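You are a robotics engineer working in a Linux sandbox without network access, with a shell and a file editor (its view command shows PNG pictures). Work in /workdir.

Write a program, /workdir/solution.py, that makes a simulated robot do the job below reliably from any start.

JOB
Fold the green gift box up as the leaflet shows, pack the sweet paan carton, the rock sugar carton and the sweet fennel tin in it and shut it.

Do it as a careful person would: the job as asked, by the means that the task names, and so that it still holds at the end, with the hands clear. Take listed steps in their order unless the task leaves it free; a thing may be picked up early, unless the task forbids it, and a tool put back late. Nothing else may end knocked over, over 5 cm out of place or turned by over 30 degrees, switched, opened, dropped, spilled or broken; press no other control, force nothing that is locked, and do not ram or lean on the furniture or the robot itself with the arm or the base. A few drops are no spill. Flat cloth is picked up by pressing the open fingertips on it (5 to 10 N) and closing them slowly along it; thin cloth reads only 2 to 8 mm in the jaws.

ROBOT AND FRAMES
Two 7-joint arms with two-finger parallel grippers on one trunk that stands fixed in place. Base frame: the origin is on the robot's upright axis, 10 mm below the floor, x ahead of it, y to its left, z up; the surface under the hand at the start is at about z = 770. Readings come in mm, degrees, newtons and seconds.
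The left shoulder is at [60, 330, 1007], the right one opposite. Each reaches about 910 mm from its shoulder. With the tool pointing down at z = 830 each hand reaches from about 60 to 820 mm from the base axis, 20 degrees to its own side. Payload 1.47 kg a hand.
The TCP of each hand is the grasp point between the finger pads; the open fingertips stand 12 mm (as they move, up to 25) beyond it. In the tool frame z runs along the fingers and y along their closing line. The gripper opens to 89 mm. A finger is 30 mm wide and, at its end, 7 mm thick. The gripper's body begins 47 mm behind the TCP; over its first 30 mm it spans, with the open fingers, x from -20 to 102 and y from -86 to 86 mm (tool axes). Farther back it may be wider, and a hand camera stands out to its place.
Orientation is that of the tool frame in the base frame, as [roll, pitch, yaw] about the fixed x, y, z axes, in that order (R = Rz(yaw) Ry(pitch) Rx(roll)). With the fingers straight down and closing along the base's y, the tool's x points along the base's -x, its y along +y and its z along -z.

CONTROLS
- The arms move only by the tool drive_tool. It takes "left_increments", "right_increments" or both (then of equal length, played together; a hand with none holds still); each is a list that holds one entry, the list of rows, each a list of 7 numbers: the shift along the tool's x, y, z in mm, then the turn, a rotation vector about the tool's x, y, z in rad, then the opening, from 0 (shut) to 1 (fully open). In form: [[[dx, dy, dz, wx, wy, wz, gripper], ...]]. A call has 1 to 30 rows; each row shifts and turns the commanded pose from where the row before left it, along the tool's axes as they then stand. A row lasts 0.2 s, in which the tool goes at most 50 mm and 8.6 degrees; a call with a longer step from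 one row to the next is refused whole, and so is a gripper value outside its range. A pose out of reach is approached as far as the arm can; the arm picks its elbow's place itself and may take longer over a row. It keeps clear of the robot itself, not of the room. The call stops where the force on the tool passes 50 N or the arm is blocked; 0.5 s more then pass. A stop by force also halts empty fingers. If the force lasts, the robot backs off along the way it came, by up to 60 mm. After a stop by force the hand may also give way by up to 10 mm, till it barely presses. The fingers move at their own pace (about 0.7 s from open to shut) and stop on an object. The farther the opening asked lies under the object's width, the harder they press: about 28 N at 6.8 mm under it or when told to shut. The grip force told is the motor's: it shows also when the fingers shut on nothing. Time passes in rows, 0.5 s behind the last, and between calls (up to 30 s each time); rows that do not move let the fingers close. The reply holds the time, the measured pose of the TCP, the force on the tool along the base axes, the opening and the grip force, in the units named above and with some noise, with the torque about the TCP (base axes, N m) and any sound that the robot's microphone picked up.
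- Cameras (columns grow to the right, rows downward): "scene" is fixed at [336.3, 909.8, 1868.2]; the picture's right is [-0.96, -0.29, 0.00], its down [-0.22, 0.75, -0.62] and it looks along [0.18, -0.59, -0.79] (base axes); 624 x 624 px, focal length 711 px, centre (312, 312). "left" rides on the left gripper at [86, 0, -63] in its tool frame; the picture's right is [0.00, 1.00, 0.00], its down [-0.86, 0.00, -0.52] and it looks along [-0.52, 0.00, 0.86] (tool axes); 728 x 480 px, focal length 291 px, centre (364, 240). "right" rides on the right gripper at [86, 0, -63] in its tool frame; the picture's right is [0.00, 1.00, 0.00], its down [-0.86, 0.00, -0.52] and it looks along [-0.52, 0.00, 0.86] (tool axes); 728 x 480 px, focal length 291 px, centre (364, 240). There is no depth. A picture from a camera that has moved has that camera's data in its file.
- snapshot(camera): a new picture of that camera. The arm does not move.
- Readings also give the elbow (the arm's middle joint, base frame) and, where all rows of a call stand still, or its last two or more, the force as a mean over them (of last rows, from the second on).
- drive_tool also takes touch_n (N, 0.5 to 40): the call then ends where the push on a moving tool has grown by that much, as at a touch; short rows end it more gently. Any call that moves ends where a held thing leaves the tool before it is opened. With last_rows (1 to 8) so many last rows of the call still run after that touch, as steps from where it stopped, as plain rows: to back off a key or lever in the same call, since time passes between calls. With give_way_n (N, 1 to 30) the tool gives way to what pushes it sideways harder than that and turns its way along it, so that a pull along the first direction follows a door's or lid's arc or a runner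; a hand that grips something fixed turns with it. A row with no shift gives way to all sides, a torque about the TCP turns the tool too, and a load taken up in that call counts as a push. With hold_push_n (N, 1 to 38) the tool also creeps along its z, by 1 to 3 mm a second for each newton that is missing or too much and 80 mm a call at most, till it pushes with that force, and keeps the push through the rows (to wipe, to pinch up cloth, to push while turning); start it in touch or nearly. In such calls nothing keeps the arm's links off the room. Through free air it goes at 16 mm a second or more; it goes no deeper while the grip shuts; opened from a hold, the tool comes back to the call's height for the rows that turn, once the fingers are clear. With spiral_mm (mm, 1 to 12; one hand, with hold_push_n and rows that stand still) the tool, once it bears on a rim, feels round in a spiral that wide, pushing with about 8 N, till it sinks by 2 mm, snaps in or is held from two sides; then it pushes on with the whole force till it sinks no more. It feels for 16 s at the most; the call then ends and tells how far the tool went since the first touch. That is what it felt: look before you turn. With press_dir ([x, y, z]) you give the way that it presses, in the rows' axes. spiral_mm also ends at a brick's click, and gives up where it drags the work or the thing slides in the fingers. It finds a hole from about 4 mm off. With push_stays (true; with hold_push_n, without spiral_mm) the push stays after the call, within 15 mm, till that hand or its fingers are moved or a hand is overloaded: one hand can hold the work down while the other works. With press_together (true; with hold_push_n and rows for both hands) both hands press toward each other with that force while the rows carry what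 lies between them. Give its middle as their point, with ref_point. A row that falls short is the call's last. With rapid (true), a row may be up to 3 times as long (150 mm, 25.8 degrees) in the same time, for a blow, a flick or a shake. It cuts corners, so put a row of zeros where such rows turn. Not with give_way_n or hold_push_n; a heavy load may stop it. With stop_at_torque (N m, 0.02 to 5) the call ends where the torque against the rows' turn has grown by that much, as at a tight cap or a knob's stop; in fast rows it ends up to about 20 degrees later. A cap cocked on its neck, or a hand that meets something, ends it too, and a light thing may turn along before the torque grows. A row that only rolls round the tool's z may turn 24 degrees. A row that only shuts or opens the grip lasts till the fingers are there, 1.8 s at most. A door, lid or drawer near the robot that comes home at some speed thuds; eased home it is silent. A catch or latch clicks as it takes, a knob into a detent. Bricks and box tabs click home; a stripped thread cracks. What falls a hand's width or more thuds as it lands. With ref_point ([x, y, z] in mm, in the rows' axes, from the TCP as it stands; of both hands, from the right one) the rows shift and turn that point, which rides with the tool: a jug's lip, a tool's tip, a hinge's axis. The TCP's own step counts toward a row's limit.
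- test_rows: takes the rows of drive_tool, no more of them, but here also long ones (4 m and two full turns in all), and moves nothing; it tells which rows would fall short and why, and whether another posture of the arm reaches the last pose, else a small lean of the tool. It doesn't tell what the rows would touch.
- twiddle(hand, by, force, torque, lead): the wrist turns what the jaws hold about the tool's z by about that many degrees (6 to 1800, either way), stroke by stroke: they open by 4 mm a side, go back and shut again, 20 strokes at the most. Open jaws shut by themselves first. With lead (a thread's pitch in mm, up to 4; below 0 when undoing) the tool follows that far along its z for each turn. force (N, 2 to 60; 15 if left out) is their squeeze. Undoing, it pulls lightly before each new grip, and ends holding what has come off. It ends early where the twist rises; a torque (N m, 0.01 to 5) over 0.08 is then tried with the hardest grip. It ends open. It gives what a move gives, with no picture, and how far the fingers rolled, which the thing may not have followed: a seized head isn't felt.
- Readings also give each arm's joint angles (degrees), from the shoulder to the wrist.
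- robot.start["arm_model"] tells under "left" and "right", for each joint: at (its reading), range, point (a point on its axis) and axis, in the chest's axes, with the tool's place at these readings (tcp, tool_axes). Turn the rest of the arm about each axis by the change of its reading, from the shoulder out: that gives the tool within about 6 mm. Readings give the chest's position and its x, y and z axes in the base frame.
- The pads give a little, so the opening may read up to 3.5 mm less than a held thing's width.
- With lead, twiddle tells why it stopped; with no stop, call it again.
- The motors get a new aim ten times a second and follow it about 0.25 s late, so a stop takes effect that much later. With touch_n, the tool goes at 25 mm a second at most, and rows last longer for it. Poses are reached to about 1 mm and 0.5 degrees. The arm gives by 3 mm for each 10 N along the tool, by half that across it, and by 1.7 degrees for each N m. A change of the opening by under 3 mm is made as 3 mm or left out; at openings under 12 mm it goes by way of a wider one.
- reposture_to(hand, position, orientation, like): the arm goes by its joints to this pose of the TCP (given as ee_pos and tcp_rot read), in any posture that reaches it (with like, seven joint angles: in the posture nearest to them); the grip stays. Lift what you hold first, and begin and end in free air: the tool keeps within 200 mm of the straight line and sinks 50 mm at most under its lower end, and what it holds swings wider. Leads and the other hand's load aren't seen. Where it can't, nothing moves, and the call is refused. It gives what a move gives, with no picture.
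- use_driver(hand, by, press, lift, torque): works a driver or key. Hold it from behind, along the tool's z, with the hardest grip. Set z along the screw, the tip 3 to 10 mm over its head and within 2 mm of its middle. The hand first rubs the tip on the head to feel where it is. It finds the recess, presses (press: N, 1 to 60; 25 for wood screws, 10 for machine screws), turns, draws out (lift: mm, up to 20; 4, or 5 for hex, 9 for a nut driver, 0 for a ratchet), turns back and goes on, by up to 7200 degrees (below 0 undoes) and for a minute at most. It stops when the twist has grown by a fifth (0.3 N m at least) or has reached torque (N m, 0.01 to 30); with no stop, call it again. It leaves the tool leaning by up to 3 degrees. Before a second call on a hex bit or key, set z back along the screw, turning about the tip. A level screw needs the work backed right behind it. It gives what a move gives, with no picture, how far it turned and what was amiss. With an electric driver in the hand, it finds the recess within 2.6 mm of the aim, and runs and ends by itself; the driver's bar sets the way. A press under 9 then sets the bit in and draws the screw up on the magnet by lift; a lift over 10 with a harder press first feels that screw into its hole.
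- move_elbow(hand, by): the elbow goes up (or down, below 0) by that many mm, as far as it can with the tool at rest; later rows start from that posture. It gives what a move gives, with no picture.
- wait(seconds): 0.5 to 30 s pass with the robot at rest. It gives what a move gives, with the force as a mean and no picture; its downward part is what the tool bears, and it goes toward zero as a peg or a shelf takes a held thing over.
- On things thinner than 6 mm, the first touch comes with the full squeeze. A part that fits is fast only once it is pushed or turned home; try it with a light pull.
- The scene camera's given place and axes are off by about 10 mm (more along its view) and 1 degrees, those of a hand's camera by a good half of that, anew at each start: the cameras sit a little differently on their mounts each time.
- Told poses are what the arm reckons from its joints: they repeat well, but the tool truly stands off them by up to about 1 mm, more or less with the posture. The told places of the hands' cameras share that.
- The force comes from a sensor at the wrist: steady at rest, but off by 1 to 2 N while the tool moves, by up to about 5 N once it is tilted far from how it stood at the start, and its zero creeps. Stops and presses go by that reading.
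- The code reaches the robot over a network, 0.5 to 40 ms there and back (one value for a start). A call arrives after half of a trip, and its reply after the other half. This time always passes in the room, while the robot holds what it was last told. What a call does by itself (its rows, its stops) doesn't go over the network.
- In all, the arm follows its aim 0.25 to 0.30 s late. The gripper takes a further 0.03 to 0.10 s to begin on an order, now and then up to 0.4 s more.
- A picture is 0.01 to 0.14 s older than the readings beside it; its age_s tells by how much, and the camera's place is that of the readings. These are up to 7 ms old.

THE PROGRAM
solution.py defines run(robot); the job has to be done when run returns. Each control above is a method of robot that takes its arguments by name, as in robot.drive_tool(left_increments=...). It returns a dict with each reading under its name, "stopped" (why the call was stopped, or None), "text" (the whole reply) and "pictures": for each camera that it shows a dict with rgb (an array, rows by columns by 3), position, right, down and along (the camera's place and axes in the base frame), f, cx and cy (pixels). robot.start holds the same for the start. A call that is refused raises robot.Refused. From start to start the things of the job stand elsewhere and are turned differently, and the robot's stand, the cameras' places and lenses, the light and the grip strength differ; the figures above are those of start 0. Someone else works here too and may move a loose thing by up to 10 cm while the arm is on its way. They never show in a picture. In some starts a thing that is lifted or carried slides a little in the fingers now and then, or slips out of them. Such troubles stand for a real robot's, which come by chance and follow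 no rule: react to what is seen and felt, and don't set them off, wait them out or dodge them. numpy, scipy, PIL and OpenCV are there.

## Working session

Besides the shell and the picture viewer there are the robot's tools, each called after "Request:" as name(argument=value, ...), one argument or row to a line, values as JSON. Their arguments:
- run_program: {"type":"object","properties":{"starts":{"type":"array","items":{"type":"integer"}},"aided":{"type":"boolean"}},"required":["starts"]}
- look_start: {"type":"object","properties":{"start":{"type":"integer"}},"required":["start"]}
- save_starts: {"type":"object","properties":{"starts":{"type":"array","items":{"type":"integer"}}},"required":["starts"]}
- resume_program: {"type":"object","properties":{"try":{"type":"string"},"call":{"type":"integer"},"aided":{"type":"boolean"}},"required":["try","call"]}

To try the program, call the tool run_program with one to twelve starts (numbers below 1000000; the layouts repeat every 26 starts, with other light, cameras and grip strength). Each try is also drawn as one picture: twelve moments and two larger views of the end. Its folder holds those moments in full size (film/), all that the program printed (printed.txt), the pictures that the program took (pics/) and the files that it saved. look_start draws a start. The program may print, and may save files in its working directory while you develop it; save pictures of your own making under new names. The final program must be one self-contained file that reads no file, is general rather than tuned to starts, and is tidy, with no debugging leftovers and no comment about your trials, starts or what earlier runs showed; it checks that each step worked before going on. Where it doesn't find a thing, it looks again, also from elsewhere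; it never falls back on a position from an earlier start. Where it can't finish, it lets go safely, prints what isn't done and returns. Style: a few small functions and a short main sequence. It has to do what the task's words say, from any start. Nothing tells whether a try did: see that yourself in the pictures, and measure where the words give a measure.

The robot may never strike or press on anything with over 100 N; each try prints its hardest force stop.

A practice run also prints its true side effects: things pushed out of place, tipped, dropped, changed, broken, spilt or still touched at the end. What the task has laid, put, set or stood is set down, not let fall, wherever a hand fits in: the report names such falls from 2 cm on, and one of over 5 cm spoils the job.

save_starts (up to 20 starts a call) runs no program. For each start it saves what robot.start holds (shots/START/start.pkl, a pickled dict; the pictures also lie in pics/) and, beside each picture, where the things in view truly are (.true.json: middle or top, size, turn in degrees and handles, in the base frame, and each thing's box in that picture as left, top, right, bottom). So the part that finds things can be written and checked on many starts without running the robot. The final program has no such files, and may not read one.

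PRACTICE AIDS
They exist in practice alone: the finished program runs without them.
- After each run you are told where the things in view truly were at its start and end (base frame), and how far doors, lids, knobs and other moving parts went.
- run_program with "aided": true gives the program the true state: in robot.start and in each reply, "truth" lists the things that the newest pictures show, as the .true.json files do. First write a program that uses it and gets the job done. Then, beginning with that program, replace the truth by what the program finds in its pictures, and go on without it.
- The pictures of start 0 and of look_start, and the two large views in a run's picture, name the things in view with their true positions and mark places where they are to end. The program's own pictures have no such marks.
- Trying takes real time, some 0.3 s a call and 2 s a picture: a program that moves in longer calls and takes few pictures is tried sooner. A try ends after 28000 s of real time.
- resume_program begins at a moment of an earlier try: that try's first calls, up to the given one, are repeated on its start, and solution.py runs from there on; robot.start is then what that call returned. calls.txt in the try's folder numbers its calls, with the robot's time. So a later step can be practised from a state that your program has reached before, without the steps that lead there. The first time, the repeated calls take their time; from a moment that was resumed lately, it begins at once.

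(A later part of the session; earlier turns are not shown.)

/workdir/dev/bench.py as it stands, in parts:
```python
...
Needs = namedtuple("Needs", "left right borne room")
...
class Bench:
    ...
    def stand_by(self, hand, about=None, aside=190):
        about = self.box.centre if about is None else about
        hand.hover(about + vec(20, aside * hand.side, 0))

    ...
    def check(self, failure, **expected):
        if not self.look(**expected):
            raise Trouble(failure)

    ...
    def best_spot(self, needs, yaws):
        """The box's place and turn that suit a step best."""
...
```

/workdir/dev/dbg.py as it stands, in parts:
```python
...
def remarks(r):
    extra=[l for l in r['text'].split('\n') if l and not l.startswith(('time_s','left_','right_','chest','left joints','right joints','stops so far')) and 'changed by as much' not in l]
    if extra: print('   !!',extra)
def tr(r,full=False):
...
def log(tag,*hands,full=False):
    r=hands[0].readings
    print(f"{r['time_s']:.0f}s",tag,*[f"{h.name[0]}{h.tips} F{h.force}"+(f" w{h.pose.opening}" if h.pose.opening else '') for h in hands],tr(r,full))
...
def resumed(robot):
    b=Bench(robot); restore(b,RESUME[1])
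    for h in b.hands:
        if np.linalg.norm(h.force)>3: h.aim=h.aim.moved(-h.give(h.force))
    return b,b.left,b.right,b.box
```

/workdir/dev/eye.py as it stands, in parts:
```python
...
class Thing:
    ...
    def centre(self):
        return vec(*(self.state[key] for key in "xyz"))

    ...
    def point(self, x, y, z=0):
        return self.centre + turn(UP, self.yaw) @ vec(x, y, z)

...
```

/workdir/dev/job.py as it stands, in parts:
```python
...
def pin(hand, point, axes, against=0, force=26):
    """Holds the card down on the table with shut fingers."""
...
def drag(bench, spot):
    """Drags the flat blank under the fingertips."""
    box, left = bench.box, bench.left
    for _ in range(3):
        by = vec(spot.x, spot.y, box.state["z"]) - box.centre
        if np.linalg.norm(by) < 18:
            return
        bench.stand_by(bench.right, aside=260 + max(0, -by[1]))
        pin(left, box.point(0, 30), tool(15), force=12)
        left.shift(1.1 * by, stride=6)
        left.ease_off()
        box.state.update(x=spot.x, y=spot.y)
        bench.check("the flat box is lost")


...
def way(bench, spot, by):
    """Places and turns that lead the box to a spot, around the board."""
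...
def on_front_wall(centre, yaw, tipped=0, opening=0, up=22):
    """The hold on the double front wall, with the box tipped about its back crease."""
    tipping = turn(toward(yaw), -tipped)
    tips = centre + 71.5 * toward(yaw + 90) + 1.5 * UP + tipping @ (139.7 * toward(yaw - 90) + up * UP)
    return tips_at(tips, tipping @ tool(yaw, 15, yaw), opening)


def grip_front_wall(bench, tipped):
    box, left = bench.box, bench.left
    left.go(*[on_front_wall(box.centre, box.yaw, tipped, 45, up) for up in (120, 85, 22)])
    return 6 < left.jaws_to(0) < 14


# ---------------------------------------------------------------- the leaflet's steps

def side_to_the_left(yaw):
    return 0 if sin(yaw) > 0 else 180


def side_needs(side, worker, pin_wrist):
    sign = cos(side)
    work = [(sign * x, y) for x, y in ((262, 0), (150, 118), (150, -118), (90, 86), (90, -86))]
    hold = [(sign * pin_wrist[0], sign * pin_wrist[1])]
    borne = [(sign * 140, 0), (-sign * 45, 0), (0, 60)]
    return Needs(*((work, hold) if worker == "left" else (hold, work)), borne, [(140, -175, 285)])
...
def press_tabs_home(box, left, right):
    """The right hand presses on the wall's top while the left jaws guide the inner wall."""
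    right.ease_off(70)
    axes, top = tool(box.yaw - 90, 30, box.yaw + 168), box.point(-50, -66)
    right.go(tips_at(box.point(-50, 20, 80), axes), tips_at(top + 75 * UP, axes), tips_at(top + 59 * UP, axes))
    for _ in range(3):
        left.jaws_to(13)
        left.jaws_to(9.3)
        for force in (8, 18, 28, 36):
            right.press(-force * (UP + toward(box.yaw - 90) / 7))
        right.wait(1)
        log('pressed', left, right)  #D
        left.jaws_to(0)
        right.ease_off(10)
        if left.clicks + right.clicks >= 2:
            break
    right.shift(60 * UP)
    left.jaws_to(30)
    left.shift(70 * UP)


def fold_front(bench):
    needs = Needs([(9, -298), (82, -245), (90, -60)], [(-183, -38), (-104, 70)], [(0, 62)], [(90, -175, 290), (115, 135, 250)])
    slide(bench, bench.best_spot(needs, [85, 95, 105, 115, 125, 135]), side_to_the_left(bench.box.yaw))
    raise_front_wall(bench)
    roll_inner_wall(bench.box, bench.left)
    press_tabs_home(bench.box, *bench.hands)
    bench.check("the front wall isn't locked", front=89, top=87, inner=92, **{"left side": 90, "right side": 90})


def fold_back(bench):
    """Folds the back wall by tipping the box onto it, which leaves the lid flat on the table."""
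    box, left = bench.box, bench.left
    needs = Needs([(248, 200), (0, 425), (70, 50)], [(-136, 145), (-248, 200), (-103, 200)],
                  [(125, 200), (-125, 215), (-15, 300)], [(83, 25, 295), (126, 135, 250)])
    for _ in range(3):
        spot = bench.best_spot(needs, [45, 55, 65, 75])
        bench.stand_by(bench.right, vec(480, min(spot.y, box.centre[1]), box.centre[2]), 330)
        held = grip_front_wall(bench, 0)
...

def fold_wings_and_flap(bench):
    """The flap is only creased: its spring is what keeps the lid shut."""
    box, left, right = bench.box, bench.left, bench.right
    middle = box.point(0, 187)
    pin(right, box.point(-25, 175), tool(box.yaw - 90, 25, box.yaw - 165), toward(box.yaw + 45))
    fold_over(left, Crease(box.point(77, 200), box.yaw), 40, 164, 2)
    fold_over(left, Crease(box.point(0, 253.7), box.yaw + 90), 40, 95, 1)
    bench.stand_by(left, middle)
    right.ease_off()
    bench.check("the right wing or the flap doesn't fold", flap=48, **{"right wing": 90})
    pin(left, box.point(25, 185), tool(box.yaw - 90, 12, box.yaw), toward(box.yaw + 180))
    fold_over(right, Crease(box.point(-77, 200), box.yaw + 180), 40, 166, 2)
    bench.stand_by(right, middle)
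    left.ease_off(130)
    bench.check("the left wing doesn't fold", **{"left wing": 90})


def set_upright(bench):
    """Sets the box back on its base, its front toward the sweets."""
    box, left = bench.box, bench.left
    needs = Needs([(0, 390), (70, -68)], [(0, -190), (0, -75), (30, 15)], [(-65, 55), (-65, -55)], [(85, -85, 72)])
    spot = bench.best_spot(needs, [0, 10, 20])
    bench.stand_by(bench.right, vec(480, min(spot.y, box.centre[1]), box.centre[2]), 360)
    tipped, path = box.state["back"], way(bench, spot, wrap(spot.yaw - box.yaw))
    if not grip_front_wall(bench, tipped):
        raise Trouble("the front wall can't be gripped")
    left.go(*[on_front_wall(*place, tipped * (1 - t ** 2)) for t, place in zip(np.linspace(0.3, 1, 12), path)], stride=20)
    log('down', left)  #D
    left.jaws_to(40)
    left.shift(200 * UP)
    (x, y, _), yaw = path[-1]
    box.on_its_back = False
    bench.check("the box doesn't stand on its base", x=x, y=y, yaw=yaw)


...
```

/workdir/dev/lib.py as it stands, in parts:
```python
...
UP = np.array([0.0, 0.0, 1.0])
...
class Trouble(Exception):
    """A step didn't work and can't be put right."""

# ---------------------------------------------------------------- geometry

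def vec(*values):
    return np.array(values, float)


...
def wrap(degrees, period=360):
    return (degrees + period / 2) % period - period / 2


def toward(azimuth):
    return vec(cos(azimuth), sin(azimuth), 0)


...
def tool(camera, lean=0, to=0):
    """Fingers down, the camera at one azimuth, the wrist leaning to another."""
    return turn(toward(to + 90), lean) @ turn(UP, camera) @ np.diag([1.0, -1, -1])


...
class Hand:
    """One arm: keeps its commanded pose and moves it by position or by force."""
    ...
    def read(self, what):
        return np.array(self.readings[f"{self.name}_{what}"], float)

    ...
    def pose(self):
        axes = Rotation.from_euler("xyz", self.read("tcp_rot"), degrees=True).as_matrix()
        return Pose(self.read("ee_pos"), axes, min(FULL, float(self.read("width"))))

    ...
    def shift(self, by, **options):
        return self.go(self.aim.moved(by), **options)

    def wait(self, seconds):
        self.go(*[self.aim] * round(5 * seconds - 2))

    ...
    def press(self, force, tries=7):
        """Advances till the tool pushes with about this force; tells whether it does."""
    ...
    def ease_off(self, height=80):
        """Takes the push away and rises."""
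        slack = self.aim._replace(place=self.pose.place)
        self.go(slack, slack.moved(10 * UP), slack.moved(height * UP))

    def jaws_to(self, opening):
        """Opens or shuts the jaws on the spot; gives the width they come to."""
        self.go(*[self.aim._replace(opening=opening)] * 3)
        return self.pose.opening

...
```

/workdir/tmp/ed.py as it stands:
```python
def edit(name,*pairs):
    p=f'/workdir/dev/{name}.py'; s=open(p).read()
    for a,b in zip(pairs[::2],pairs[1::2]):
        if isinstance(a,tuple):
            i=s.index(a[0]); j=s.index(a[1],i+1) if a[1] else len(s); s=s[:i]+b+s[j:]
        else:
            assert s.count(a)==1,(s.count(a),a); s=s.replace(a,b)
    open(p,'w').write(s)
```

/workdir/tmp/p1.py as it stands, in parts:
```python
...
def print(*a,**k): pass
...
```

```bash
cd /workdir/tmp; python3 - <<'E'
from ed import edit
edit('dbg',"if extra: print('   !!',extra)","if extra: print('   !!',extra,*([] if 'heard' in extra[0] else [r['time_s'],r['left_ft_force'],r['right_ft_force']]))")
edit('job',('''    for _ in range(3):
        left.jaws_to(13)''','\n\ndef fold_front'),'''    heard = left.clicks + right.clicks
    for _ in range(4):
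        left.jaws_to(13)
        left.jaws_to(9.3)
        for force in (8, 18, 28, 38):
            right.press(force * push)
        right.wait(1)
        log('pressed', left, right)  #D
        if left.clicks + right.clicks >= heard + 2:
            break
        left.jaws_to(0)
        right.ease_off(10)
    left.jaws_to(30)
    right.press(42 * push)
    right.wait(3)
    log('seated', left, right)  #D
    right.ease_off(70)
    left.shift(70 * UP)
''','''box.yaw + 168), box.point(-50, -66)''','''box.yaw + 168), box.point(-50, -66), toward(box.yaw + 90) / 7 - UP''','axes, top = tool','axes, top, push = tool',
('def fold_back(bench):','\n\ndef fold_wings'),'''def tip_over(bench):
    """Tips the box onto its back wall, side-on to the arm, and takes it to where the lid is worked on."""
    box, left = bench.box, bench.left
    room = [(83, 25, 295), (126, 135, 250)]
    left.go(*[on_front_wall(box.centre, box.yaw, tipped) for tipped in range(5, 45, 5)])
    carry(bench, bench.best_spot(Needs([(70, 355)], [(0, -150)], [(-80, 120), (0, 200)], room), [15]), 40)
    left.go(*[on_front_wall(box.centre, box.yaw, tipped) for tipped in range(45, 95, 5)])
    left.wait(6)
    log('tipped', left); print(left.read('joint angles'))  #D
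    reached = np.degrees(np.arcsin(min(1, abs(left.aim.axes[2, 1]))))
    left.go(*[on_front_wall(box.centre, box.yaw, tipped) for tipped in np.linspace(reached, 47, 10)])
    needs = Needs([(248, 200), (0, 425), (70, 175)], [(-136, 145), (-248, 200), (-103, 200)],
                  [(125, 200), (-125, 215), (-15, 300)], room)
    carry(bench, bench.best_spot(needs, [45, 55, 65, 75]), 47)
    log('moved', left); print(left.read('joint angles'))  #D


def fold_back(bench):
    """Folds the back wall by tipping the box onto it, which leaves the lid flat on the table."""
    box, left = bench.box, bench.left
    grip_front_wall(bench, 0)
    tip_over(bench)
    left.jaws_to(40)
    left.shift(-55 * left.aim.axes[:, 2])
    left.shift(60 * UP)
    box.on_its_back = True
    bench.check("the back wall doesn't fold", back=41)
''',
('def grip_front_wall(','\n\n# ------'),'''def grip_front_wall(bench, tipped):
    box, left = bench.box, bench.left
    bench.stand_by(bench.right, vec(480, 100, box.centre[2]), 320)
    left.go(*[on_front_wall(box.centre, box.yaw, tipped, 45, up) for up in (120, 85, 22)])
    if not 6 < left.jaws_to(0) < 14:
        raise Trouble("the front wall can't be gripped")


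def carry(bench, spot, tipped):
    """Takes the tipped box to a spot by its front wall; the lid slides on the table."""
    box, left = bench.box, bench.left
    path = way(bench, spot, wrap(spot.yaw - box.yaw))
    if not left.go(*[on_front_wall(*place, tipped) for place in path], stride=20, swing=5) or left.pose.opening < 6:
        raise Trouble("the box can't be taken to its place")
    (x, y, _), yaw = path[-1]
    box.state.update(x=x, y=y, yaw=yaw)
''',
('''    spot = bench.best_spot(needs, [0, 10, 20])''','''

# ------'''),'''    grip_front_wall(bench, box.state["back"])
    carry(bench, bench.best_spot(needs, [0, 10, 20]), 38)
    left.go(*[on_front_wall(box.centre, box.yaw, tipped) for tipped in range(32, -1, -4)])
    log('down', left)  #D
    left.jaws_to(40)
    left.shift(200 * UP)
    box.on_its_back = False
    bench.check("the box doesn't stand on its base")
''')
E
cd ..; awk '$2>286 && $2<306' runs/053_start37/calls.txt | tr '\n' ';' | sed 's/ s drive_tool//g'; cat > dev/exp.py <<'E'

def run(robot):
    b,left,right,box=resumed(robot)
    box.state.update(x=444,y=266.5,yaw=115); left.aim=left.aim._replace(opening=0)
    g=Hand.go
    def go(self,*a,**k):
        r=g(self,*a,**k); log('go',self); print(self.read('joint angles')) if not r else 0; return r
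    Hand.go=go
    press_tabs_home(box,left,right); Hand.go=g
    b.check("the front wall isn't locked", front=89, top=87, inner=92, **{"left side": 90, "right side": 90})
    fold_back(b)
E
./mk 53:37 fold_front exp; ./lg 53 37 "== fold_front" 9 | grep SEE
```

```text
139 286.2;140 287.6;141 289.0;142 290.9;143 292.0;144 294.0;145 295.1;146 296.3;147 297.5;148 299.1;149 301.3;150 303.7;151 304.9;runs/053_start37 call 99
224s SEE 0.88 [0, 0] [442.7 427. 762.8] 200.6 err[-2.3 1.] 0.6 b-1 l2 rs84 ls85 | Lside:84 [445, 426, 765] y-160 t0
247s SEE 0.93 [0, 0] [444.5 264. 762.8] 115.3 err[0.5 -0.] 0.3 b-1 l3 rs82 ls86 | Lside:84
```

Request:
resume_program(
  try="053_start37",
  call=140,
  aided=true,
)

```text
start 37: the program ran to its end; ended at 373 s after 41 calls; force stops 0; side effects: none; picture: runs/054_start37/film.png
truly, at the start (base frame, mm): green gift box middle [595.0, 251.0, 765.0], turned -128.0 degrees; sweet paan carton middle [500.0, 21.0, 782.0], turned -116.0 degrees; green gift box inside top [597.0, 250.0, 766.0], turned -128.0 degrees; rock sugar carton middle [433.0, 71.0, 781.0], turned -116.0 degrees; sweet fennel tin middle [394.0, -31.0, 781.0], turned -116.0 degrees; green gift box wall top middle [497.0, 327.0, 765.0], turned to -0.0 degrees (shut 90.0, open 0.0); green gift box inner wall middle [475.0, 344.0, 765.0], turned to 0.0 degrees (shut 90.0, open 0.0); green gift box front wall middle [519.0, 310.0, 765.0], turned to -0.0 degrees (shut 90.0, open 0.0); green gift box right front ear middle [453.0, 227.0, 765.0], turned to -0.0 degrees (shut 90.0, open 0.0); green gift box left front ear middle [583.0, 394.0, 765.0], turned to -0.0 degrees (shut 90.0, open 0.0); green gift box right side middle [530.0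, 167.0, 765.0], turned to -0.0 degrees (shut 90.0, open 0.0); green gift box left side middle [660.0, 335.0, 765.0], turned to -0.0 degrees (shut 90.0, open 0.0); sweets board middle [449.0, 7.0, 767.0], turned -116.0 degrees; green gift box back wall middle [671.0, 192.0, 765.0], turned to -0.0 degrees (shut 90.0, open 0.0); green gift box right back ear middle [606.0, 108.0, 765.0], turned to 0.0 degrees (shut 90.0, open 0.0); green gift box left back ear middle [736.0, 276.0, 765.0], turned to 0.0 degrees (shut 90.0, open 0.0)
truly, at the end (base frame, mm): green gift box middle [560.0, 192.0, 813.0], turned 45.0 degrees; sweet paan carton middle [500.0, 21.0, 782.0], turned -116.0 degrees; green gift box inside top [558.0, 193.0, 813.0], turned 45.0 degrees; rock sugar carton middle [433.0, 70.0, 781.0], turned -116.0 degrees; sweet fennel tin middle [394.0, -31.0, 781.0], turned -116.0 degrees; green gift box wall top middle [573.0, 179.0, 895.0], turned to 90.4 degrees (shut 90.0, open 0.0); green gift box left side middle [491.0, 145.0, 831.0], turned to 89.7 degrees (shut 90.0, open 0.0); green gift box front wall middle [586.0, 166.0, 879.0], turned to 89.4 degrees (shut 90.0, open 0.0); sweets board middle [448.0, 7.0, 767.0], turned -116.0 degrees; green gift box left back ear middle [474.0, 201.0, 786.0], turned to 90.5 degrees (shut 90.0, open 0.0); green gift box right lid wing middle [505.0, 381.0, 765.0], turned to 0.3 degrees (shut 90.0, open 0.0); green gift box lid flap middle [379.0, 372.0, 765.0], turned to -0.0 degrees (shut 90.0, open 0.0); green gift box lid middle [440.0, 311.0, 765.0], turned to 0.0 degrees (shut 90.0, open 0.0); green gift box right side middle [606.0, 261.0, 831.0], turned to 89.7 degrees (shut 90.0, open 0.0); green gift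 box right back ear middle [550.0, 278.0, 785.0], turned to 89.0 degrees (shut 90.0, open 0.0); green gift box back wall middle [505.0, 247.0, 765.0], turned to 41.8 degrees (shut 90.0, open 0.0)
truly, parts that move: green gift box wall top turns from 90 (shut) to 0 (open) degrees: -0 at the start, -0 to 93.9 on the way, 90.4 at the end; green gift box inner wall turns from 90 (shut) to 0 (open) degrees: 0 at the start, 0 to 122.2 on the way, 88.8 at the end; green gift box front wall turns from 90 (shut) to 0 (open) degrees: -0 at the start, -0 to 90.6 on the way, 89.4 at the end; green gift box right front ear turns from 90 (shut) to 0 (open) degrees: -0 at the start, -44.3 to 172 on the way, 89.6 at the end; green gift box left front ear turns from 90 (shut) to 0 (open) degrees: -0 at the start, -27.9 to 167.1 on the way, 89.6 at the end; green gift box right side turns from 90 (shut) to 0 (open) degrees: -0 at the start, -0 to 150.8 on the way, 89.7 at the end; green gift box left side turns from 90 (shut) to 0 (open) degrees: -0 at the start, -0 to 146.7 on the way, 89.7 at the end; green gift box back wall turns from 90 (shut) to 0 (open) degrees: -0 at the start, -0.8 to 89 on the way, 41.8 at the end
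```

```bash
cd /workdir; W=150 ./lg 54 37
```

```text
289s go r[420.2 255.3 838.9] F[0.5 0.2 0.] Fwall:90 LBear:92 LFear:90 Lside:88 RBear:90 RFear:90 Rside:88 [444, 265, 765] y115 t0 in:121 top:59
291s go r[524.8 248.8 820.6] F[0.5 -0.5 0.9] in:120
292s go l[497.5 311.2 778.4] F[0.2 0.3 -0.7] w13.4 [446, 266, 765] y115 t0 top:53
293s go l[496.2 310.5 778.4] F[0.3 0.6 -0.5] w11.2 [444, 265, 765] y115 t0 in:121 top:56
295s go r[524.1 248.4 819.5] F[2. 0.7 6.] [443, 265, 765] y115 t0 in:120 top:57
296s go r[523.5 248.1 817.9] F[3.2 -1.7 16.1] in:109 top:70
 !! ['heard: click, click', 'stopped in row 4 (left hand): the held thing left the tool; the commanded pose is now the measured one']
298s go r[523.1 247.8 817.6] F[0. -0.9 2.6] Lside:89 Rside:89 in:97 top:82
[22.2 53.9 34. 75.8 -0.2 38.2 14.9]
300s go r[522.4 248. 816.2] F[3.5 -3.5 23.6] top:83
 !! ['stopped in row 4 (right hand): the arm was blocked (hand on something outside); the commanded pose is now the measured one'] 302.3 [0.0, 0.6, -0
302s go r[521.9 247.5 816.6] F[-0.9 -0.9 2.6] in:90 top:90
[20.7 52.1 34.8 81.5 0.6 31.2 13.5]
305s go r[521.4 247.5 814.9] F[4.3 -4.8 32.4] Lside:90 Rside:90 [443, 266, 765] y115 t0 in:88 top:92
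306s go r[521.4 247.5 814.7] F[4.6 -4.5 32.2] in:87 top:94
306s pressed l[496. 310.9 778.9] F[0.7 0.2 -0.3] w9.9 r[521.4 247.5 814.7] F[4.6 -4.5 32.2] 
307s go l[496.1 310.6 779.4] F[0.1 0.2 -0.4] w30.1 
 !! ['stopped in row 3 (right hand): the arm was blocked (hand on something outside); the commanded pose is now the measured one'] 309.1 [0.4, 0.1, -0
309s go r[522.3 248.4 816.2] F[0. -0.1 2.3] Fwall:89 [444, 267, 765] y115 t0 top:92
[19.4 51. 35.7 86.6 1.1 23.8 12.]
 !! ['stopped in row 11 (right hand): the arm was blocked (hand on something outside); the commanded pose is now the measured one'] 312.3 [0.3, 0.2, -
312s go r[521.4 248.5 815.5] F[0.2 -0.4 3.] [445, 267, 765] y115 t0
[18.2 50.2 36.7 91.2 1.4 16.6 10.6]
 !! ['stopped in row 10 (right hand): the arm was blocked (hand on something outside); the commanded pose is now the measured one'] 315.4 [0.2, -0.1, 
315s go r[521.4 249.2 814.9] F[0. 0. 2.5] [446, 268, 765] y115 t0 top:93
[17.3 50.1 37.7 94.8 1.4 9.7 9.3]
315s press r[521.4 249.2 814.9] F[0. 0. 2.5] 
[17.3 50.1 37.7 94.8 1.4 9.7 9.3] [-18.4 -2.6 -37.7]
318s go r[518.3 249. 811.9] F[3.8 -6.2 35.2] Fwall:90 top:94
321s go r[518. 249.1 811.8] F[3.7 -6.1 35.4] 
321s seated l[496.1 310.5 779.4] F[-0.3 0.1 -0.2] w30.1 r[518. 249.1 811.8] F[3.7 -6.1 35.4] 
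322s go r[517.1 248.5 878.9] F[0.3 -0.1 -0.2] Fwall:89 top:92
323s go l[495.3 311.3 848.8] F[0.1 0.2 -0.4] w30.1 
330s SEE 0.96 [0, 0] [445.2 269.3 762.8] 116.1 err[-0.8 1.3] 1.1 f90 t88 i92 b0 l1 rs90 ls90 | 
spot [202.2 500. 168. 15.] [-74.9 -201. -59.2 -20.9]
355s tipped l[475.7 257.9 905.1] F[0.9 0.4 1.9] w9.6 Bwall:89 Fwall:90 LBear:90 [480, 239, 836] y15 t89 in:89
[80.6 -98.6 -101.4 126. -11.4 62.1 -4.6]
spot [161.7 572. 180. 45.] [-19.1 0.3 0.1 -17.1]
361s moved l[578.4 173.9 881.4] F[0.1 0.2 -0.9] w9.6 Bwall:47 RBear:89 [556, 195, 818] y45 t47
[104.3 -51.8 -98.8 135.1 -16.7 15.9 45.5]
reposture left [51.7 -42.7 -57.4 135.1 -45.8 59.5 32.5]
373s SEE 0.95 [0, 0] [574.5 180. 762.8] 45.9 err[14.5 -12.] 0.9 f90 t88 i92 b43 l1 rs92 ls91 | Fwall:89 [560, 192, 813] y45 t42 top:90
```

```bash
cd /workdir/tmp; python3 - <<'E'
from ed import edit
edit('job','(8, 18, 28, 38)','(8, 18, 28, 35)',
('''    left.jaws_to(30)
    right.press(42''','\n\ndef fold_front'),'''    right.ease_off(70)
    left.jaws_to(30)
    left.shift(70 * UP)
''',
'''    press_tabs_home(bench.box, *bench.hands)
''','''    press_tabs_home(bench.box, *bench.hands)
    bench.stand_by(bench.right, aside=260)
    pin(bench.left, bench.box.point(0, -68, 51), tool(bench.box.yaw - 90), force=42)
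    bench.left.wait(3)
    log('seated', bench.left)  #D
    bench.left.ease_off()
''')
E
cd ..; ./mk; ./sm 53 | grep -A0 "^    " | cut -c1-330
```

```text
    tucked F[-0.8 2.8 3.4] flap:106 lid:65;    in F[-5.3 5.9 11.4] flap:103 lid:76;    home F[-0.3 0.9 2.8] Bwall:89 flap:87 lid:93
--
    tucked F[-1.3 1.7 2.3] flap:105 lid:67;    in F[-3.5 2.7 9.4] flap:103 lid:76;    home F[-0.5 -0.2 0.9] Bwall:89 flap:87 lid:93
--
    tucked F[-1.6 3.1 3.1] flap:104 lid:66;    in F[-4.5 5.5 11.7] flap:101 lid:79;    home F[-0.6 1.3 3.4] flap:88 lid:93
--
    tucked F[-1. 2.3 3.1] flap:104 lid:67;    in F[-5.2 5. 11.8] flap:103 lid:76;    home F[-0.3 0.2 2.8] flap:88 lid:92
--
    tucked F[-0.7 3.4 4.8] flap:103 lid:65;    in F[-2.3 3.9 9.] flap:101 lid:78;    home F[0.6 1.7 2.8] Bwall:89 flap:87 lid:93
```

Request:
run_program(
  starts=[42,30,31,33,34,38,39,41,44,45],
  aided=true,
)

```text
start 42: the program ran to its end; ended at 629 s after 326 calls; force stops 0; side effects: none; picture: runs/055_start42/film.png
truly, at the start (base frame, mm): green gift box middle [549.0, 304.0, 754.0], turned -102.0 degrees; sweet paan carton middle [628.0, -7.0, 771.0], turned -141.0 degrees; green gift box inside top [551.0, 304.0, 755.0], turned -102.0 degrees; rock sugar carton middle [589.0, 67.0, 770.0], turned -141.0 degrees; sweet fennel tin middle [511.0, -9.0, 770.0], turned -141.0 degrees; green gift box front wall middle [455.0, 325.0, 754.0], turned to -0.0 degrees (shut 90.0, open 0.0); green gift box wall top middle [428.0, 331.0, 754.0], turned to -0.0 degrees (shut 90.0, open 0.0); green gift box left front ear middle [476.0, 429.0, 754.0], turned to -0.0 degrees (shut 90.0, open 0.0); green gift box inner wall middle [401.0, 336.0, 754.0], turned to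 0.0 degrees (shut 90.0, open 0.0); green gift box left side middle [571.0, 408.0, 754.0], turned to -0.0 degrees (shut 90.0, open 0.0); green gift box right front ear middle [431.0, 221.0, 754.0], turned to -0.0 degrees (shut 90.0, open 0.0); sweets board middle [576.0, 3.0, 756.0], turned -141.0 degrees; green gift box right side middle [527.0, 201.0, 754.0], turned to -0.0 degrees (shut 90.0, open 0.0); green gift box back wall middle [643.0, 284.0, 754.0], turned to -0.0 degrees (shut 90.0, open 0.0); green gift box left back ear middle [665.0, 388.0, 754.0], turned to 0.0 degrees (shut 90.0, open 0.0); green gift box right back ear middle [620.0, 181.0, 754.0], turned to 0.0 degrees (shut 90.0, open 0.0)
truly, at the end (base frame, mm): green gift box middle [440.0, 155.0, 754.0], turned 10.0 degrees; green gift box inside top [440.0, 157.0, 755.0], turned 10.0 degrees; green gift box wall top middle [452.0, 87.0, 803.0], turned to 87.2 degrees (shut 90.0, open 0.0); green gift box front wall middle [453.0, 84.0, 778.0], turned to 89.4 degrees (shut 90.0, open 0.0); green gift box inner wall middle [452.0, 91.0, 779.0], turned to 92.0 degrees (shut 90.0, open 0.0); green gift box lid flap middle [451.0, 95.0, 776.0], turned to 86.2 degrees (shut 90.0, open 0.0); green gift box back wall middle [427.0, 226.0, 778.0], turned to 89.1 degrees (shut 90.0, open 0.0); green gift box right front ear middle [504.0, 97.0, 778.0], turned to 89.6 degrees (shut 90.0, open 0.0); green gift box lid middle [439.0, 161.0, 799.0], turned to 93.8 degrees (shut 90.0, open 0.0); green gift box left lid wing middle [364.0, 145.0, 781.0], turned to 90.6 degrees (shut 90.0, open 0.0); green gift box left side middle [360.0, 140.0, 778.0], turned to 89.6 degrees (shut 90.0, open 0.0); sweets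 board middle [576.0, 3.0, 756.0], turned -141.0 degrees; green gift box right lid wing middle [515.0, 172.0, 781.0], turned to 89.7 degrees (shut 90.0, open 0.0); green gift box right side middle [520.0, 170.0, 778.0], turned to 89.6 degrees (shut 90.0, open 0.0); steel cup of fennel seeds middle [798.0, 52.0, 772.0], turned -84.0 degrees
truly, parts that move: green gift box front wall turns from 90 (shut) to 0 (open) degrees: -0 at the start, -0 to 90.6 on the way, 89.4 at the end; green gift box wall top turns from 90 (shut) to 0 (open) degrees: -0 at the start, -0 to 92.6 on the way, 87.2 at the end; green gift box left front ear turns from 90 (shut) to 0 (open) degrees: -0 at the start, -27.9 to 167.5 on the way, 89.6 at the end; green gift box inner wall turns from 90 (shut) to 0 (open) degrees: 0 at the start, 0 to 121.1 on the way, 92 at the end; green gift box left side turns from 90 (shut) to 0 (open) degrees: -0 at the start, -0 to 146.8 on the way, 89.6 at the end; green gift box right front ear turns from 90 (shut) to 0 (open) degrees: -0 at the start, -44.9 to 167.4 on the way, 89.6 at the end; green gift box right side turns from 90 (shut) to 0 (open) degrees: -0 at the start, -0 to 151 on the way, 89.6 at the end; green gift box back wall turns from 90 (shut) to 0 (open) degrees: -0 at the start, -0.7 to 90.5 on the way, 89.1 at the end
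The gift box is folded, packed and shut.

start 30: the program ran to its end; ended at 634 s after 339 calls; force stops 0; side effects: none; picture: runs/055_start30/film.png
truly, at the start (base frame, mm): green gift box middle [539.0, 257.0, 767.0], turned -111.0 degrees; sweet paan carton middle [548.0, -78.0, 784.0], turned 9.0 degrees; green gift box inside top [541.0, 256.0, 769.0], turned -111.0 degrees; rock sugar carton middle [546.0, -161.0, 784.0], turned 9.0 degrees; sweet fennel tin middle [651.0, -135.0, 784.0], turned 9.0 degrees; green gift box right front ear middle [410.0, 194.0, 767.0], turned to -0.0 degrees (shut 90.0, open 0.0); green gift box wall top middle [424.0, 302.0, 767.0], turned to -0.0 degrees (shut 90.0, open 0.0); green gift box inner wall middle [398.0, 312.0, 767.0], turned to 0.0 degrees (shut 90.0, open 0.0); green gift box front wall middle [450.0, 292.0, 767.0], turned to -0.0 degrees (shut 90.0, open 0.0); green gift box right side middle [500.0, 158.0, 767.0], turned to -0.0 degrees (shut 90.0, open 0.0); green gift box left front ear middle [487.0, 391.0, 767.0], turned to -0.0 degrees (shut 90.0, open 0.0); sweets board middle [589.0, -112.0, 770.0], turned 9.0 degrees; green gift box left side middle [578.0, 356.0, 767.0], turned to -0.0 degrees (shut 90.0, open 0.0); green gift box right back ear middle [590.0, 123.0, 767.0], turned to 0.0 degrees (shut 90.0, open 0.0); green gift box back wall middle [629.0, 222.0, 767.0], turned to -0.0 degrees (shut 90.0, open 0.0); green gift box left back ear middle [667.0, 321.0, 767.0], turned to 0.0 degrees (shut 90.0, open 0.0)
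truly, at the end (base frame, mm): green gift box inside top [475.0, 148.0, 769.0], turned 10.0 degrees; green gift box wall top middle [488.0, 79.0, 816.0], turned to 85.8 degrees (shut 90.0, open 0.0); green gift box front wall middle [489.0, 76.0, 792.0], turned to 89.4 degrees (shut 90.0, open 0.0); green gift box inner wall middle [487.0, 83.0, 792.0], turned to 93.4 degrees (shut 90.0, open 0.0); green gift box lid flap middle [487.0, 87.0, 791.0], turned to 86.3 degrees (shut 90.0, open 0.0); green gift box back wall middle [463.0, 217.0, 792.0], turned to 88.8 degrees (shut 90.0, open 0.0); green gift box right front ear middle [540.0, 88.0, 792.0], turned to 89.6 degrees (shut 90.0, open 0.0); green gift box lid middle [475.0, 152.0, 813.0], turned to 93.6 degrees (shut 90.0, open 0.0); green gift box left lid wing middle [400.0, 136.0, 795.0], turned to 91.0 degrees (shut 90.0, open 0.0); green gift box left side middle [395.0, 131.0, 792.0], turned to 89.5 degrees (shut 90.0, open 0.0); sweets board middle [589.0, -112.0, 770.0], turned 9.0 degrees; green gift box right lid wing middle [551.0, 164.0, 795.0], turned to 87.9 degrees (shut 90.0, open 0.0); green gift box right side middle [556.0, 161.0, 792.0], turned to 89.5 degrees (shut 90.0, open 0.0); steel cup of fennel seeds middle [787.0, -103.0, 786.0], turned -92.0 degrees; fresh betel leaf middle [751.0, 603.0, 770.0], its own corners [[725.0, 547.0, 770.0], [783.0, 551.0, 770.0], [757.0, 668.0, 770.0], [753.0, 668.0, 770.0]], 100% lying open; steel cup of cardamom pods middle [819.0, -190.0, 786.0], turned -92.0 degrees
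truly, parts that move: green gift box right front ear turns from 90 (shut) to 0 (open) degrees: -0 at the start, -38.1 to 171.4 on the way, 89.6 at the end; green gift box wall top turns from 90 (shut) to 0 (open) degrees: -0 at the start, -0 to 91 on the way, 85.8 at the end; green gift box inner wall turns from 90 (shut) to 0 (open) degrees: 0 at the start, 0 to 121.4 on the way, 93.4 at the end; green gift box front wall turns from 90 (shut) to 0 (open) degrees: -0 at the start, -0 to 90.6 on the way, 89.4 at the end; green gift box right side turns from 90 (shut) to 0 (open) degrees: -0 at the start, -0 to 149.3 on the way, 89.5 at the end; green gift box left front ear turns from 90 (shut) to 0 (open) degrees: -0 at the start, -27.9 to 168.3 on the way, 89.6 at the end; green gift box left side turns from 90 (shut) to 0 (open) degrees: -0 at the start, -0 to 146.3 on the way, 89.5 at the end; green gift box right back ear turns from 90 (shut) to 0 (open) degrees: 0 at the start, -38 to 168.6 on the way, 89.5 at the end
The gift box is folded, packed and shut.

start 31: the program ran to its end; ended at 354 s after 182 calls; force stops 0; side effects: none; picture: runs/055_start31/film.png
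truly, at the start (base frame, mm): green gift box middle [562.0, 253.0, 771.0], turned -53.0 degrees; sweet paan carton middle [672.0, -150.0, 788.0], turned -128.0 degrees; green gift box inside top [563.0, 254.0, 772.0], turned -53.0 degrees; rock sugar carton middle [617.0, -88.0, 787.0], turned -128.0 degrees; sweet fennel tin middle [557.0, -178.0, 787.0], turned -128.0 degrees; green gift box inner wall middle [441.0, 161.0, 771.0], turned to 0.0 degrees (shut 90.0, open 0.0); green gift box wall top middle [463.0, 178.0, 771.0], turned to -0.0 degrees (shut 90.0, open 0.0); green gift box left front ear middle [420.0, 278.0, 771.0], turned to -0.0 degrees (shut 90.0, open 0.0); green gift box front wall middle [485.0, 195.0, 771.0], turned to -0.0 degrees (shut 90.0, open 0.0); green gift box right front ear middle [548.0, 110.0, 771.0], turned to -0.0 degrees (shut 90.0, open 0.0); green gift box left side middle [497.0, 337.0, 771.0], turned to -0.0 degrees (shut 90.0, open 0.0); sweets board middle [619.0, -153.0, 773.0], turned -128.0 degrees; green gift box right side middle [626.0, 168.0, 771.0], turned to -0.0 degrees (shut 90.0, open 0.0)
truly, at the end (base frame, mm): green gift box middle [623.0, 164.0, 818.0], turned 37.0 degrees; sweet paan carton middle [672.0, -150.0, 788.0], turned -128.0 degrees; green gift box inside top [621.0, 165.0, 818.0], turned 37.0 degrees; rock sugar carton middle [617.0, -88.0, 787.0], turned -128.0 degrees; sweet fennel tin middle [557.0, -178.0, 787.0], turned -128.0 degrees; green gift box wall top middle [634.0, 149.0, 901.0], turned to 91.6 degrees (shut 90.0, open 0.0); green gift box front wall middle [645.0, 134.0, 885.0], turned to 89.4 degrees (shut 90.0, open 0.0); green gift box inner wall middle [642.0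, 138.0, 880.0], turned to 87.5 degrees (shut 90.0, open 0.0); green gift box right side middle [678.0, 226.0, 837.0], turned to 89.7 degrees (shut 90.0, open 0.0); green gift box left side middle [548.0, 127.0, 837.0], turned to 89.7 degrees (shut 90.0, open 0.0); green gift box right back ear middle [625.0, 250.0, 791.0], turned to 89.0 degrees (shut 90.0, open 0.0); green gift box left back ear middle [539.0, 184.0, 792.0], turned to 90.9 degrees (shut 90.0, open 0.0); green gift box back wall middle [575.0, 226.0, 771.0], turned to 41.9 degrees (shut 90.0, open 0.0); green gift box lid middle [520.0, 298.0, 771.0], turned to 0.0 degrees (shut 90.0, open 0.0); green gift box right lid wing middle [594.0, 358.0, 771.0], turned to 0.7 degrees (shut 90.0, open 0.0); green gift box left lid wing middle [442.0, 242.0, 771.0], turned to 1.0 degrees (shut 90.0, open 0.0)
truly, parts that move: green gift box inner wall turns from 90 (shut) to 0 (open) degrees: 0 at the start, 0 to 109.2 on the way, 87.5 at the end; green gift box wall top turns from 90 (shut) to 0 (open) degrees: -0 at the start, -0 to 97.1 on the way, 91.6 at the end; green gift box left front ear turns from 90 (shut) to 0 (open) degrees: -0 at the start, -51.3 to 170.1 on the way, 89.6 at the end; green gift box front wall turns from 90 (shut) to 0 (open) degrees: -0 at the start, -0 to 90.5 on the way, 89.4 at the end; green gift box right front ear turns from 90 (shut) to 0 (open) degrees: -0 at the start, -34.4 to 167.4 on the way, 89.6 at the end; green gift box left side turns from 90 (shut) to 0 (open) degrees: -0 at the start, -0 to 152.7 on the way, 89.7 at the end; green gift box right side turns from 90 (shut) to 0 (open) degrees: -0 at the start, -0 to 148.4 on the way, 89.7 at the end; green gift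 box back wall turns from 90 (shut) to 0 (open) degrees: -0 at the start, -0.9 to 89.3 on the way, 41.9 at the end
Stopped: the box can't be taken to its place. Not done: fold back, fold wings and flap, set upright, pack, shut

start 33: the program ran to its end; ended at 608 s after 323 calls; force stops 0; side effects: none; picture: runs/055_start33/film.png
truly, at the start (base frame, mm): green gift box middle [542.0, 253.0, 761.0], turned 58.0 degrees; sweet paan carton middle [498.0, -138.0, 778.0], turned -138.0 degrees; green gift box inside top [540.0, 254.0, 763.0], turned 58.0 degrees; rock sugar carton middle [454.0, -67.0, 778.0], turned -138.0 degrees; sweet fennel tin middle [380.0, -147.0, 778.0], turned -138.0 degrees; green gift box left back ear middle [405.0, 213.0, 761.0], turned to 0.0 degrees (shut 90.0, open 0.0); green gift box left side middle [486.0, 162.0, 761.0], turned to -0.0 degrees (shut 90.0, open 0.0); green gift box back wall middle [460.0, 303.0, 761.0], turned to -0.0 degrees (shut 90.0, open 0.0); green gift box left lid wing middle [330.0, 271.0, 761.0], turned to 0.0 degrees (shut 90.0, open 0.0); sweets board middle [445.0, -132.0, 764.0], turned -138.0 degrees; green gift box lid middle [383.0, 351.0, 761.0], turned to -0.0 degrees (shut 90.0, open 0.0); green gift box left front ear middle [569.0, 111.0, 761.0], turned to -0.0 degrees (shut 90.0, open 0.0); green gift box front wall middle [624.0, 202.0, 761.0], turned to -0.0 degrees (shut 90.0, open 0.0); green gift box right back ear middle [516.0, 393.0, 761.0], turned to 0.0 degrees (shut 90.0, open 0.0); green gift box lid flap middle [309.0, 396.0, 761.0], turned to 0.0 degrees (shut 90.0, open 0.0); green gift box wall top middle [648.0, 187.0, 761.0], turned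 to -0.0 degrees (shut 90.0, open 0.0)
truly, at the end (base frame, mm): green gift box inside top [480.0, 151.0, 763.0], turned 10.0 degrees; green gift box wall top middle [492.0, 82.0, 811.0], turned to 86.9 degrees (shut 90.0, open 0.0); green gift box front wall middle [493.0, 78.0, 786.0], turned to 89.4 degrees (shut 90.0, open 0.0); green gift box inner wall middle [491.0, 85.0, 787.0], turned to 92.3 degrees (shut 90.0, open 0.0); green gift box lid flap middle [491.0, 89.0, 787.0], turned to 87.7 degrees (shut 90.0, open 0.0); green gift box back wall middle [468.0, 220.0, 786.0], turned to 89.1 degrees (shut 90.0, open 0.0); green gift box right front ear middle [544.0, 91.0, 786.0], turned to 89.6 degrees (shut 90.0, open 0.0); sweets board middle [445.0, -132.0, 764.0], turned -138.0 degrees; green gift box lid middle [479.0, 155.0, 809.0], turned to 92.3 degrees (shut 90.0, open 0.0); green gift box left lid wing middle [404.0, 139.0, 790.0], turned to 89.4 degrees (shut 90.0, open 0.0); green gift box left side middle [400.0, 135.0, 786.0], turned to 89.3 degrees (shut 90.0, open 0.0); green gift box right lid wing middle [556.0, 166.0, 790.0], turned to 87.8 degrees (shut 90.0, open 0.0); green gift box right side middle [561.0, 163.0, 786.0], turned to 89.4 degrees (shut 90.0, open 0.0); steel cup of fennel seeds middle [731.0, -131.0, 780.0], turned -94.0 degrees; fresh betel leaf middle [721.0, 576.0, 764.0], its own corners [[693.0, 521.0, 764.0], [751.0, 523.0, 764.0], [729.0, 641.0, 764.0], [726.0, 641.0, 764.0]], 100% lying open; steel cup of cardamom pods middle [760.0, -218.0, 780.0], turned -94.0 degrees
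truly, parts that move: green gift box left back ear turns from 90 (shut) to 0 (open) degrees: 0 at the start, -37.2 to 168.5 on the way, 89.5 at the end; green gift box left side turns from 90 (shut) to 0 (open) degrees: -0 at the start, -0 to 149.1 on the way, 89.3 at the end; green gift box back wall turns from 90 (shut) to 0 (open) degrees: -0 at the start, -0.8 to 90.5 on the way, 89.1 at the end; green gift box left lid wing turns from 90 (shut) to 0 (open) degrees: 0 at the start, 0 to 160.9 on the way, 89.4 at the end; green gift box lid turns from 90 (shut) to 0 (open) degrees: -0 at the start, -0.3 to 92.3 on the way, 92.3 at the end; green gift box left front ear turns from 90 (shut) to 0 (open) degrees: -0 at the start, -37.2 to 167.7 on the way, 89.6 at the end; green gift box front wall turns from 90 (shut) to 0 (open) degrees: -0 at the start, -0 to 90.6 on the way, 89.4 at the end; green gift box right back ear turns from 90 (shut) to 0 (open) degrees: 0 at the start, -27.9 to 170.4 on the way, 91.2 at the end
The gift box is folded, packed and shut.

start 34: the program ran to its end; ended at 600 s after 310 calls; force stops 0; side effects: none; picture: runs/055_start34/film.png
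truly, at the start (base frame, mm): green gift box middle [594.0, 138.0, 756.0], turned 28.0 degrees; sweet paan carton middle [519.0, -241.0, 773.0], turned -174.0 degrees; green gift box inside top [593.0, 140.0, 758.0], turned 28.0 degrees; rock sugar carton middle [525.0, -158.0, 773.0], turned -174.0 degrees; sweet fennel tin middle [419.0, -179.0, 773.0], turned -174.0 degrees; sweets board middle [480.0, -204.0, 759.0], turned -174.0 degrees; green gift box left back ear middle [456.0, 173.0, 756.0], turned to 0.0 degrees (shut 90.0, open 0.0); green gift box left side middle [500.0, 88.0, 756.0], turned to -0.0 degrees (shut 90.0, open 0.0); green gift box left lid wing middle [420.0, 261.0, 756.0], turned to 0.0 degrees (shut 90.0, open 0.0); green gift box back wall middle [549.0, 223.0, 756.0], turned to -0.0 degrees (shut 90.0, open 0.0); green gift box left front ear middle [546.0, 2.0, 756.0], turned to -0.0 degrees (shut 90.0, open 0.0); green gift box lid middle [506.0, 304.0, 756.0], turned to 0.0 degrees (shut 90.0, open 0.0); green gift box front wall middle [639.0, 53.0, 756.0], turned to -0.0 degrees (shut 90.0, open 0.0); green gift box lid flap middle [465.0, 380.0, 756.0], turned to 0.0 degrees (shut 90.0, open 0.0); green gift box wall top middle [652.0, 29.0, 756.0], turned to -0.0 degrees (shut 90.0, open 0.0); green gift box right back ear middle [643.0, 273.0, 756.0], turned to 0.0 degrees (shut 90.0, open 0.0)
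truly, at the end (base frame, mm): green gift box inside top [480.0, 150.0, 758.0], turned 10.0 degrees; green gift box wall top middle [492.0, 81.0, 806.0], turned to 87.4 degrees (shut 90.0, open 0.0); green gift box front wall middle [493.0, 77.0, 781.0], turned to 89.4 degrees (shut 90.0, open 0.0); green gift box inner wall middle [491.0, 84.0, 782.0], turned to 91.7 degrees (shut 90.0, open 0.0); green gift box lid flap middle [491.0, 89.0, 782.0], turned to 86.4 degrees (shut 90.0, open 0.0); green gift box back wall middle [467.0, 219.0, 781.0], turned to 88.1 degrees (shut 90.0, open 0.0); green gift box right front ear middle [544.0, 90.0, 781.0], turned to 89.6 degrees (shut 90.0, open 0.0); green gift box lid middle [479.0, 155.0, 804.0], turned to 93.4 degrees (shut 90.0, open 0.0); green gift box left lid wing middle [404.0, 139.0, 785.0], turned to 91.4 degrees (shut 90.0, open 0.0); green gift box left side middle [400.0, 134.0, 781.0], turned to 89.4 degrees (shut 90.0, open 0.0); sweets board middle [480.0, -204.0, 759.0], turned -174.0 degrees; green gift box right lid wing middle [556.0, 166.0, 785.0], turned to 87.8 degrees (shut 90.0, open 0.0); green gift box right side middle [560.0, 162.0, 781.0], turned to 89.5 degrees (shut 90.0, open 0.0); steel cup of fennel seeds middle [766.0, -174.0, 775.0], turned -95.0 degrees; fresh betel leaf middle [766.0, 534.0, 759.0], its own corners [[737.0, 479.0, 759.0], [795.0, 481.0, 760.0], [775.0, 598.0, 759.0], [772.0, 598.0, 759.0]], 100% lying open; fresh betel leaf middle [838.0, 489.0, 760.0], its own corners [[804.0, 531.0, 760.0], [785.0, 483.0, 760.0], [841.0, 462.0, 760.0], [859.0, 509.0, 759.0]], 100% lying open
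truly, parts that move: green gift box left back ear turns from 90 (shut) to 0 (open) degrees: 0 at the start, -38.7 to 170.9 on the way, 89.4 at the end; green gift box left side turns from 90 (shut) to 0 (open) degrees: -0 at the start, -0 to 149.4 on the way, 89.4 at the end; green gift box left lid wing turns from 90 (shut) to 0 (open) degrees: 0 at the start, 0 to 164.7 on the way, 91.4 at the end; green gift box back wall turns from 90 (shut) to 0 (open) degrees: -0 at the start, -0.8 to 90.5 on the way, 88.1 at the end; green gift box left front ear turns from 90 (shut) to 0 (open) degrees: -0 at the start, -38.8 to 167.2 on the way, 89.6 at the end; green gift box lid turns from 90 (shut) to 0 (open) degrees: 0 at the start, -0.3 to 93.4 on the way, 93.4 at the end; green gift box front wall turns from 90 (shut) to 0 (open) degrees: -0 at the start, -0 to 90.6 on the way, 89.4 at the end; green gift box lid flap turns from 90 (shut) to 0 (open) degrees: 0 at the start, 0 to 105.7 on the way, 86.4 at the end
The gift box is folded, packed and shut.

start 38: the program ran to its end; ended at 627 s after 336 calls; force stops 0; side effects: none; picture: runs/055_start38/film.png
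truly, at the start (base frame, mm): green gift box middle [584.0, 288.0, 753.0], turned 6.0 degrees; sweet paan carton middle [560.0, -171.0, 770.0], turned 152.0 degrees; green gift box inside top [583.0, 290.0, 755.0], turned 6.0 degrees; rock sugar carton middle [612.0, -105.0, 770.0], turned 152.0 degrees; sweet fennel tin middle [512.0, -63.0, 770.0], turned 152.0 degrees; green gift box left side middle [478.0, 278.0, 753.0], turned to -0.0 degrees (shut 90.0, open 0.0); green gift box left front ear middle [487.0, 181.0, 753.0], turned to -0.0 degrees (shut 90.0, open 0.0); green gift box front wall middle [593.0, 192.0, 753.0], turned to -0.0 degrees (shut 90.0, open 0.0); green gift box wall top middle [596.0, 164.0, 753.0], turned to -0.0 degrees (shut 90.0, open 0.0); sweets board middle [548.0, -119.0, 756.0], turned 152.0 degrees; green gift box left back ear middle [469.0, 373.0, 753.0], turned to 0.0 degrees (shut 90.0, open 0.0); green gift box inner wall middle [598.0, 137.0, 753.0], turned to 0.0 degrees (shut 90.0, open 0.0); green gift box back wall middle [574.0, 384.0, 753.0], turned to -0.0 degrees (shut 90.0, open 0.0); green gift box right side middle [689.0, 298.0, 753.0], turned to -0.0 degrees (shut 90.0, open 0.0); green gift box right front ear middle [699.0, 201.0, 753.0], turned to -0.0 degrees (shut 90.0, open 0.0); green gift box left lid wing middle [470.0, 468.0, 753.0], turned to 0.0 degrees (shut 90.0, open 0.0)
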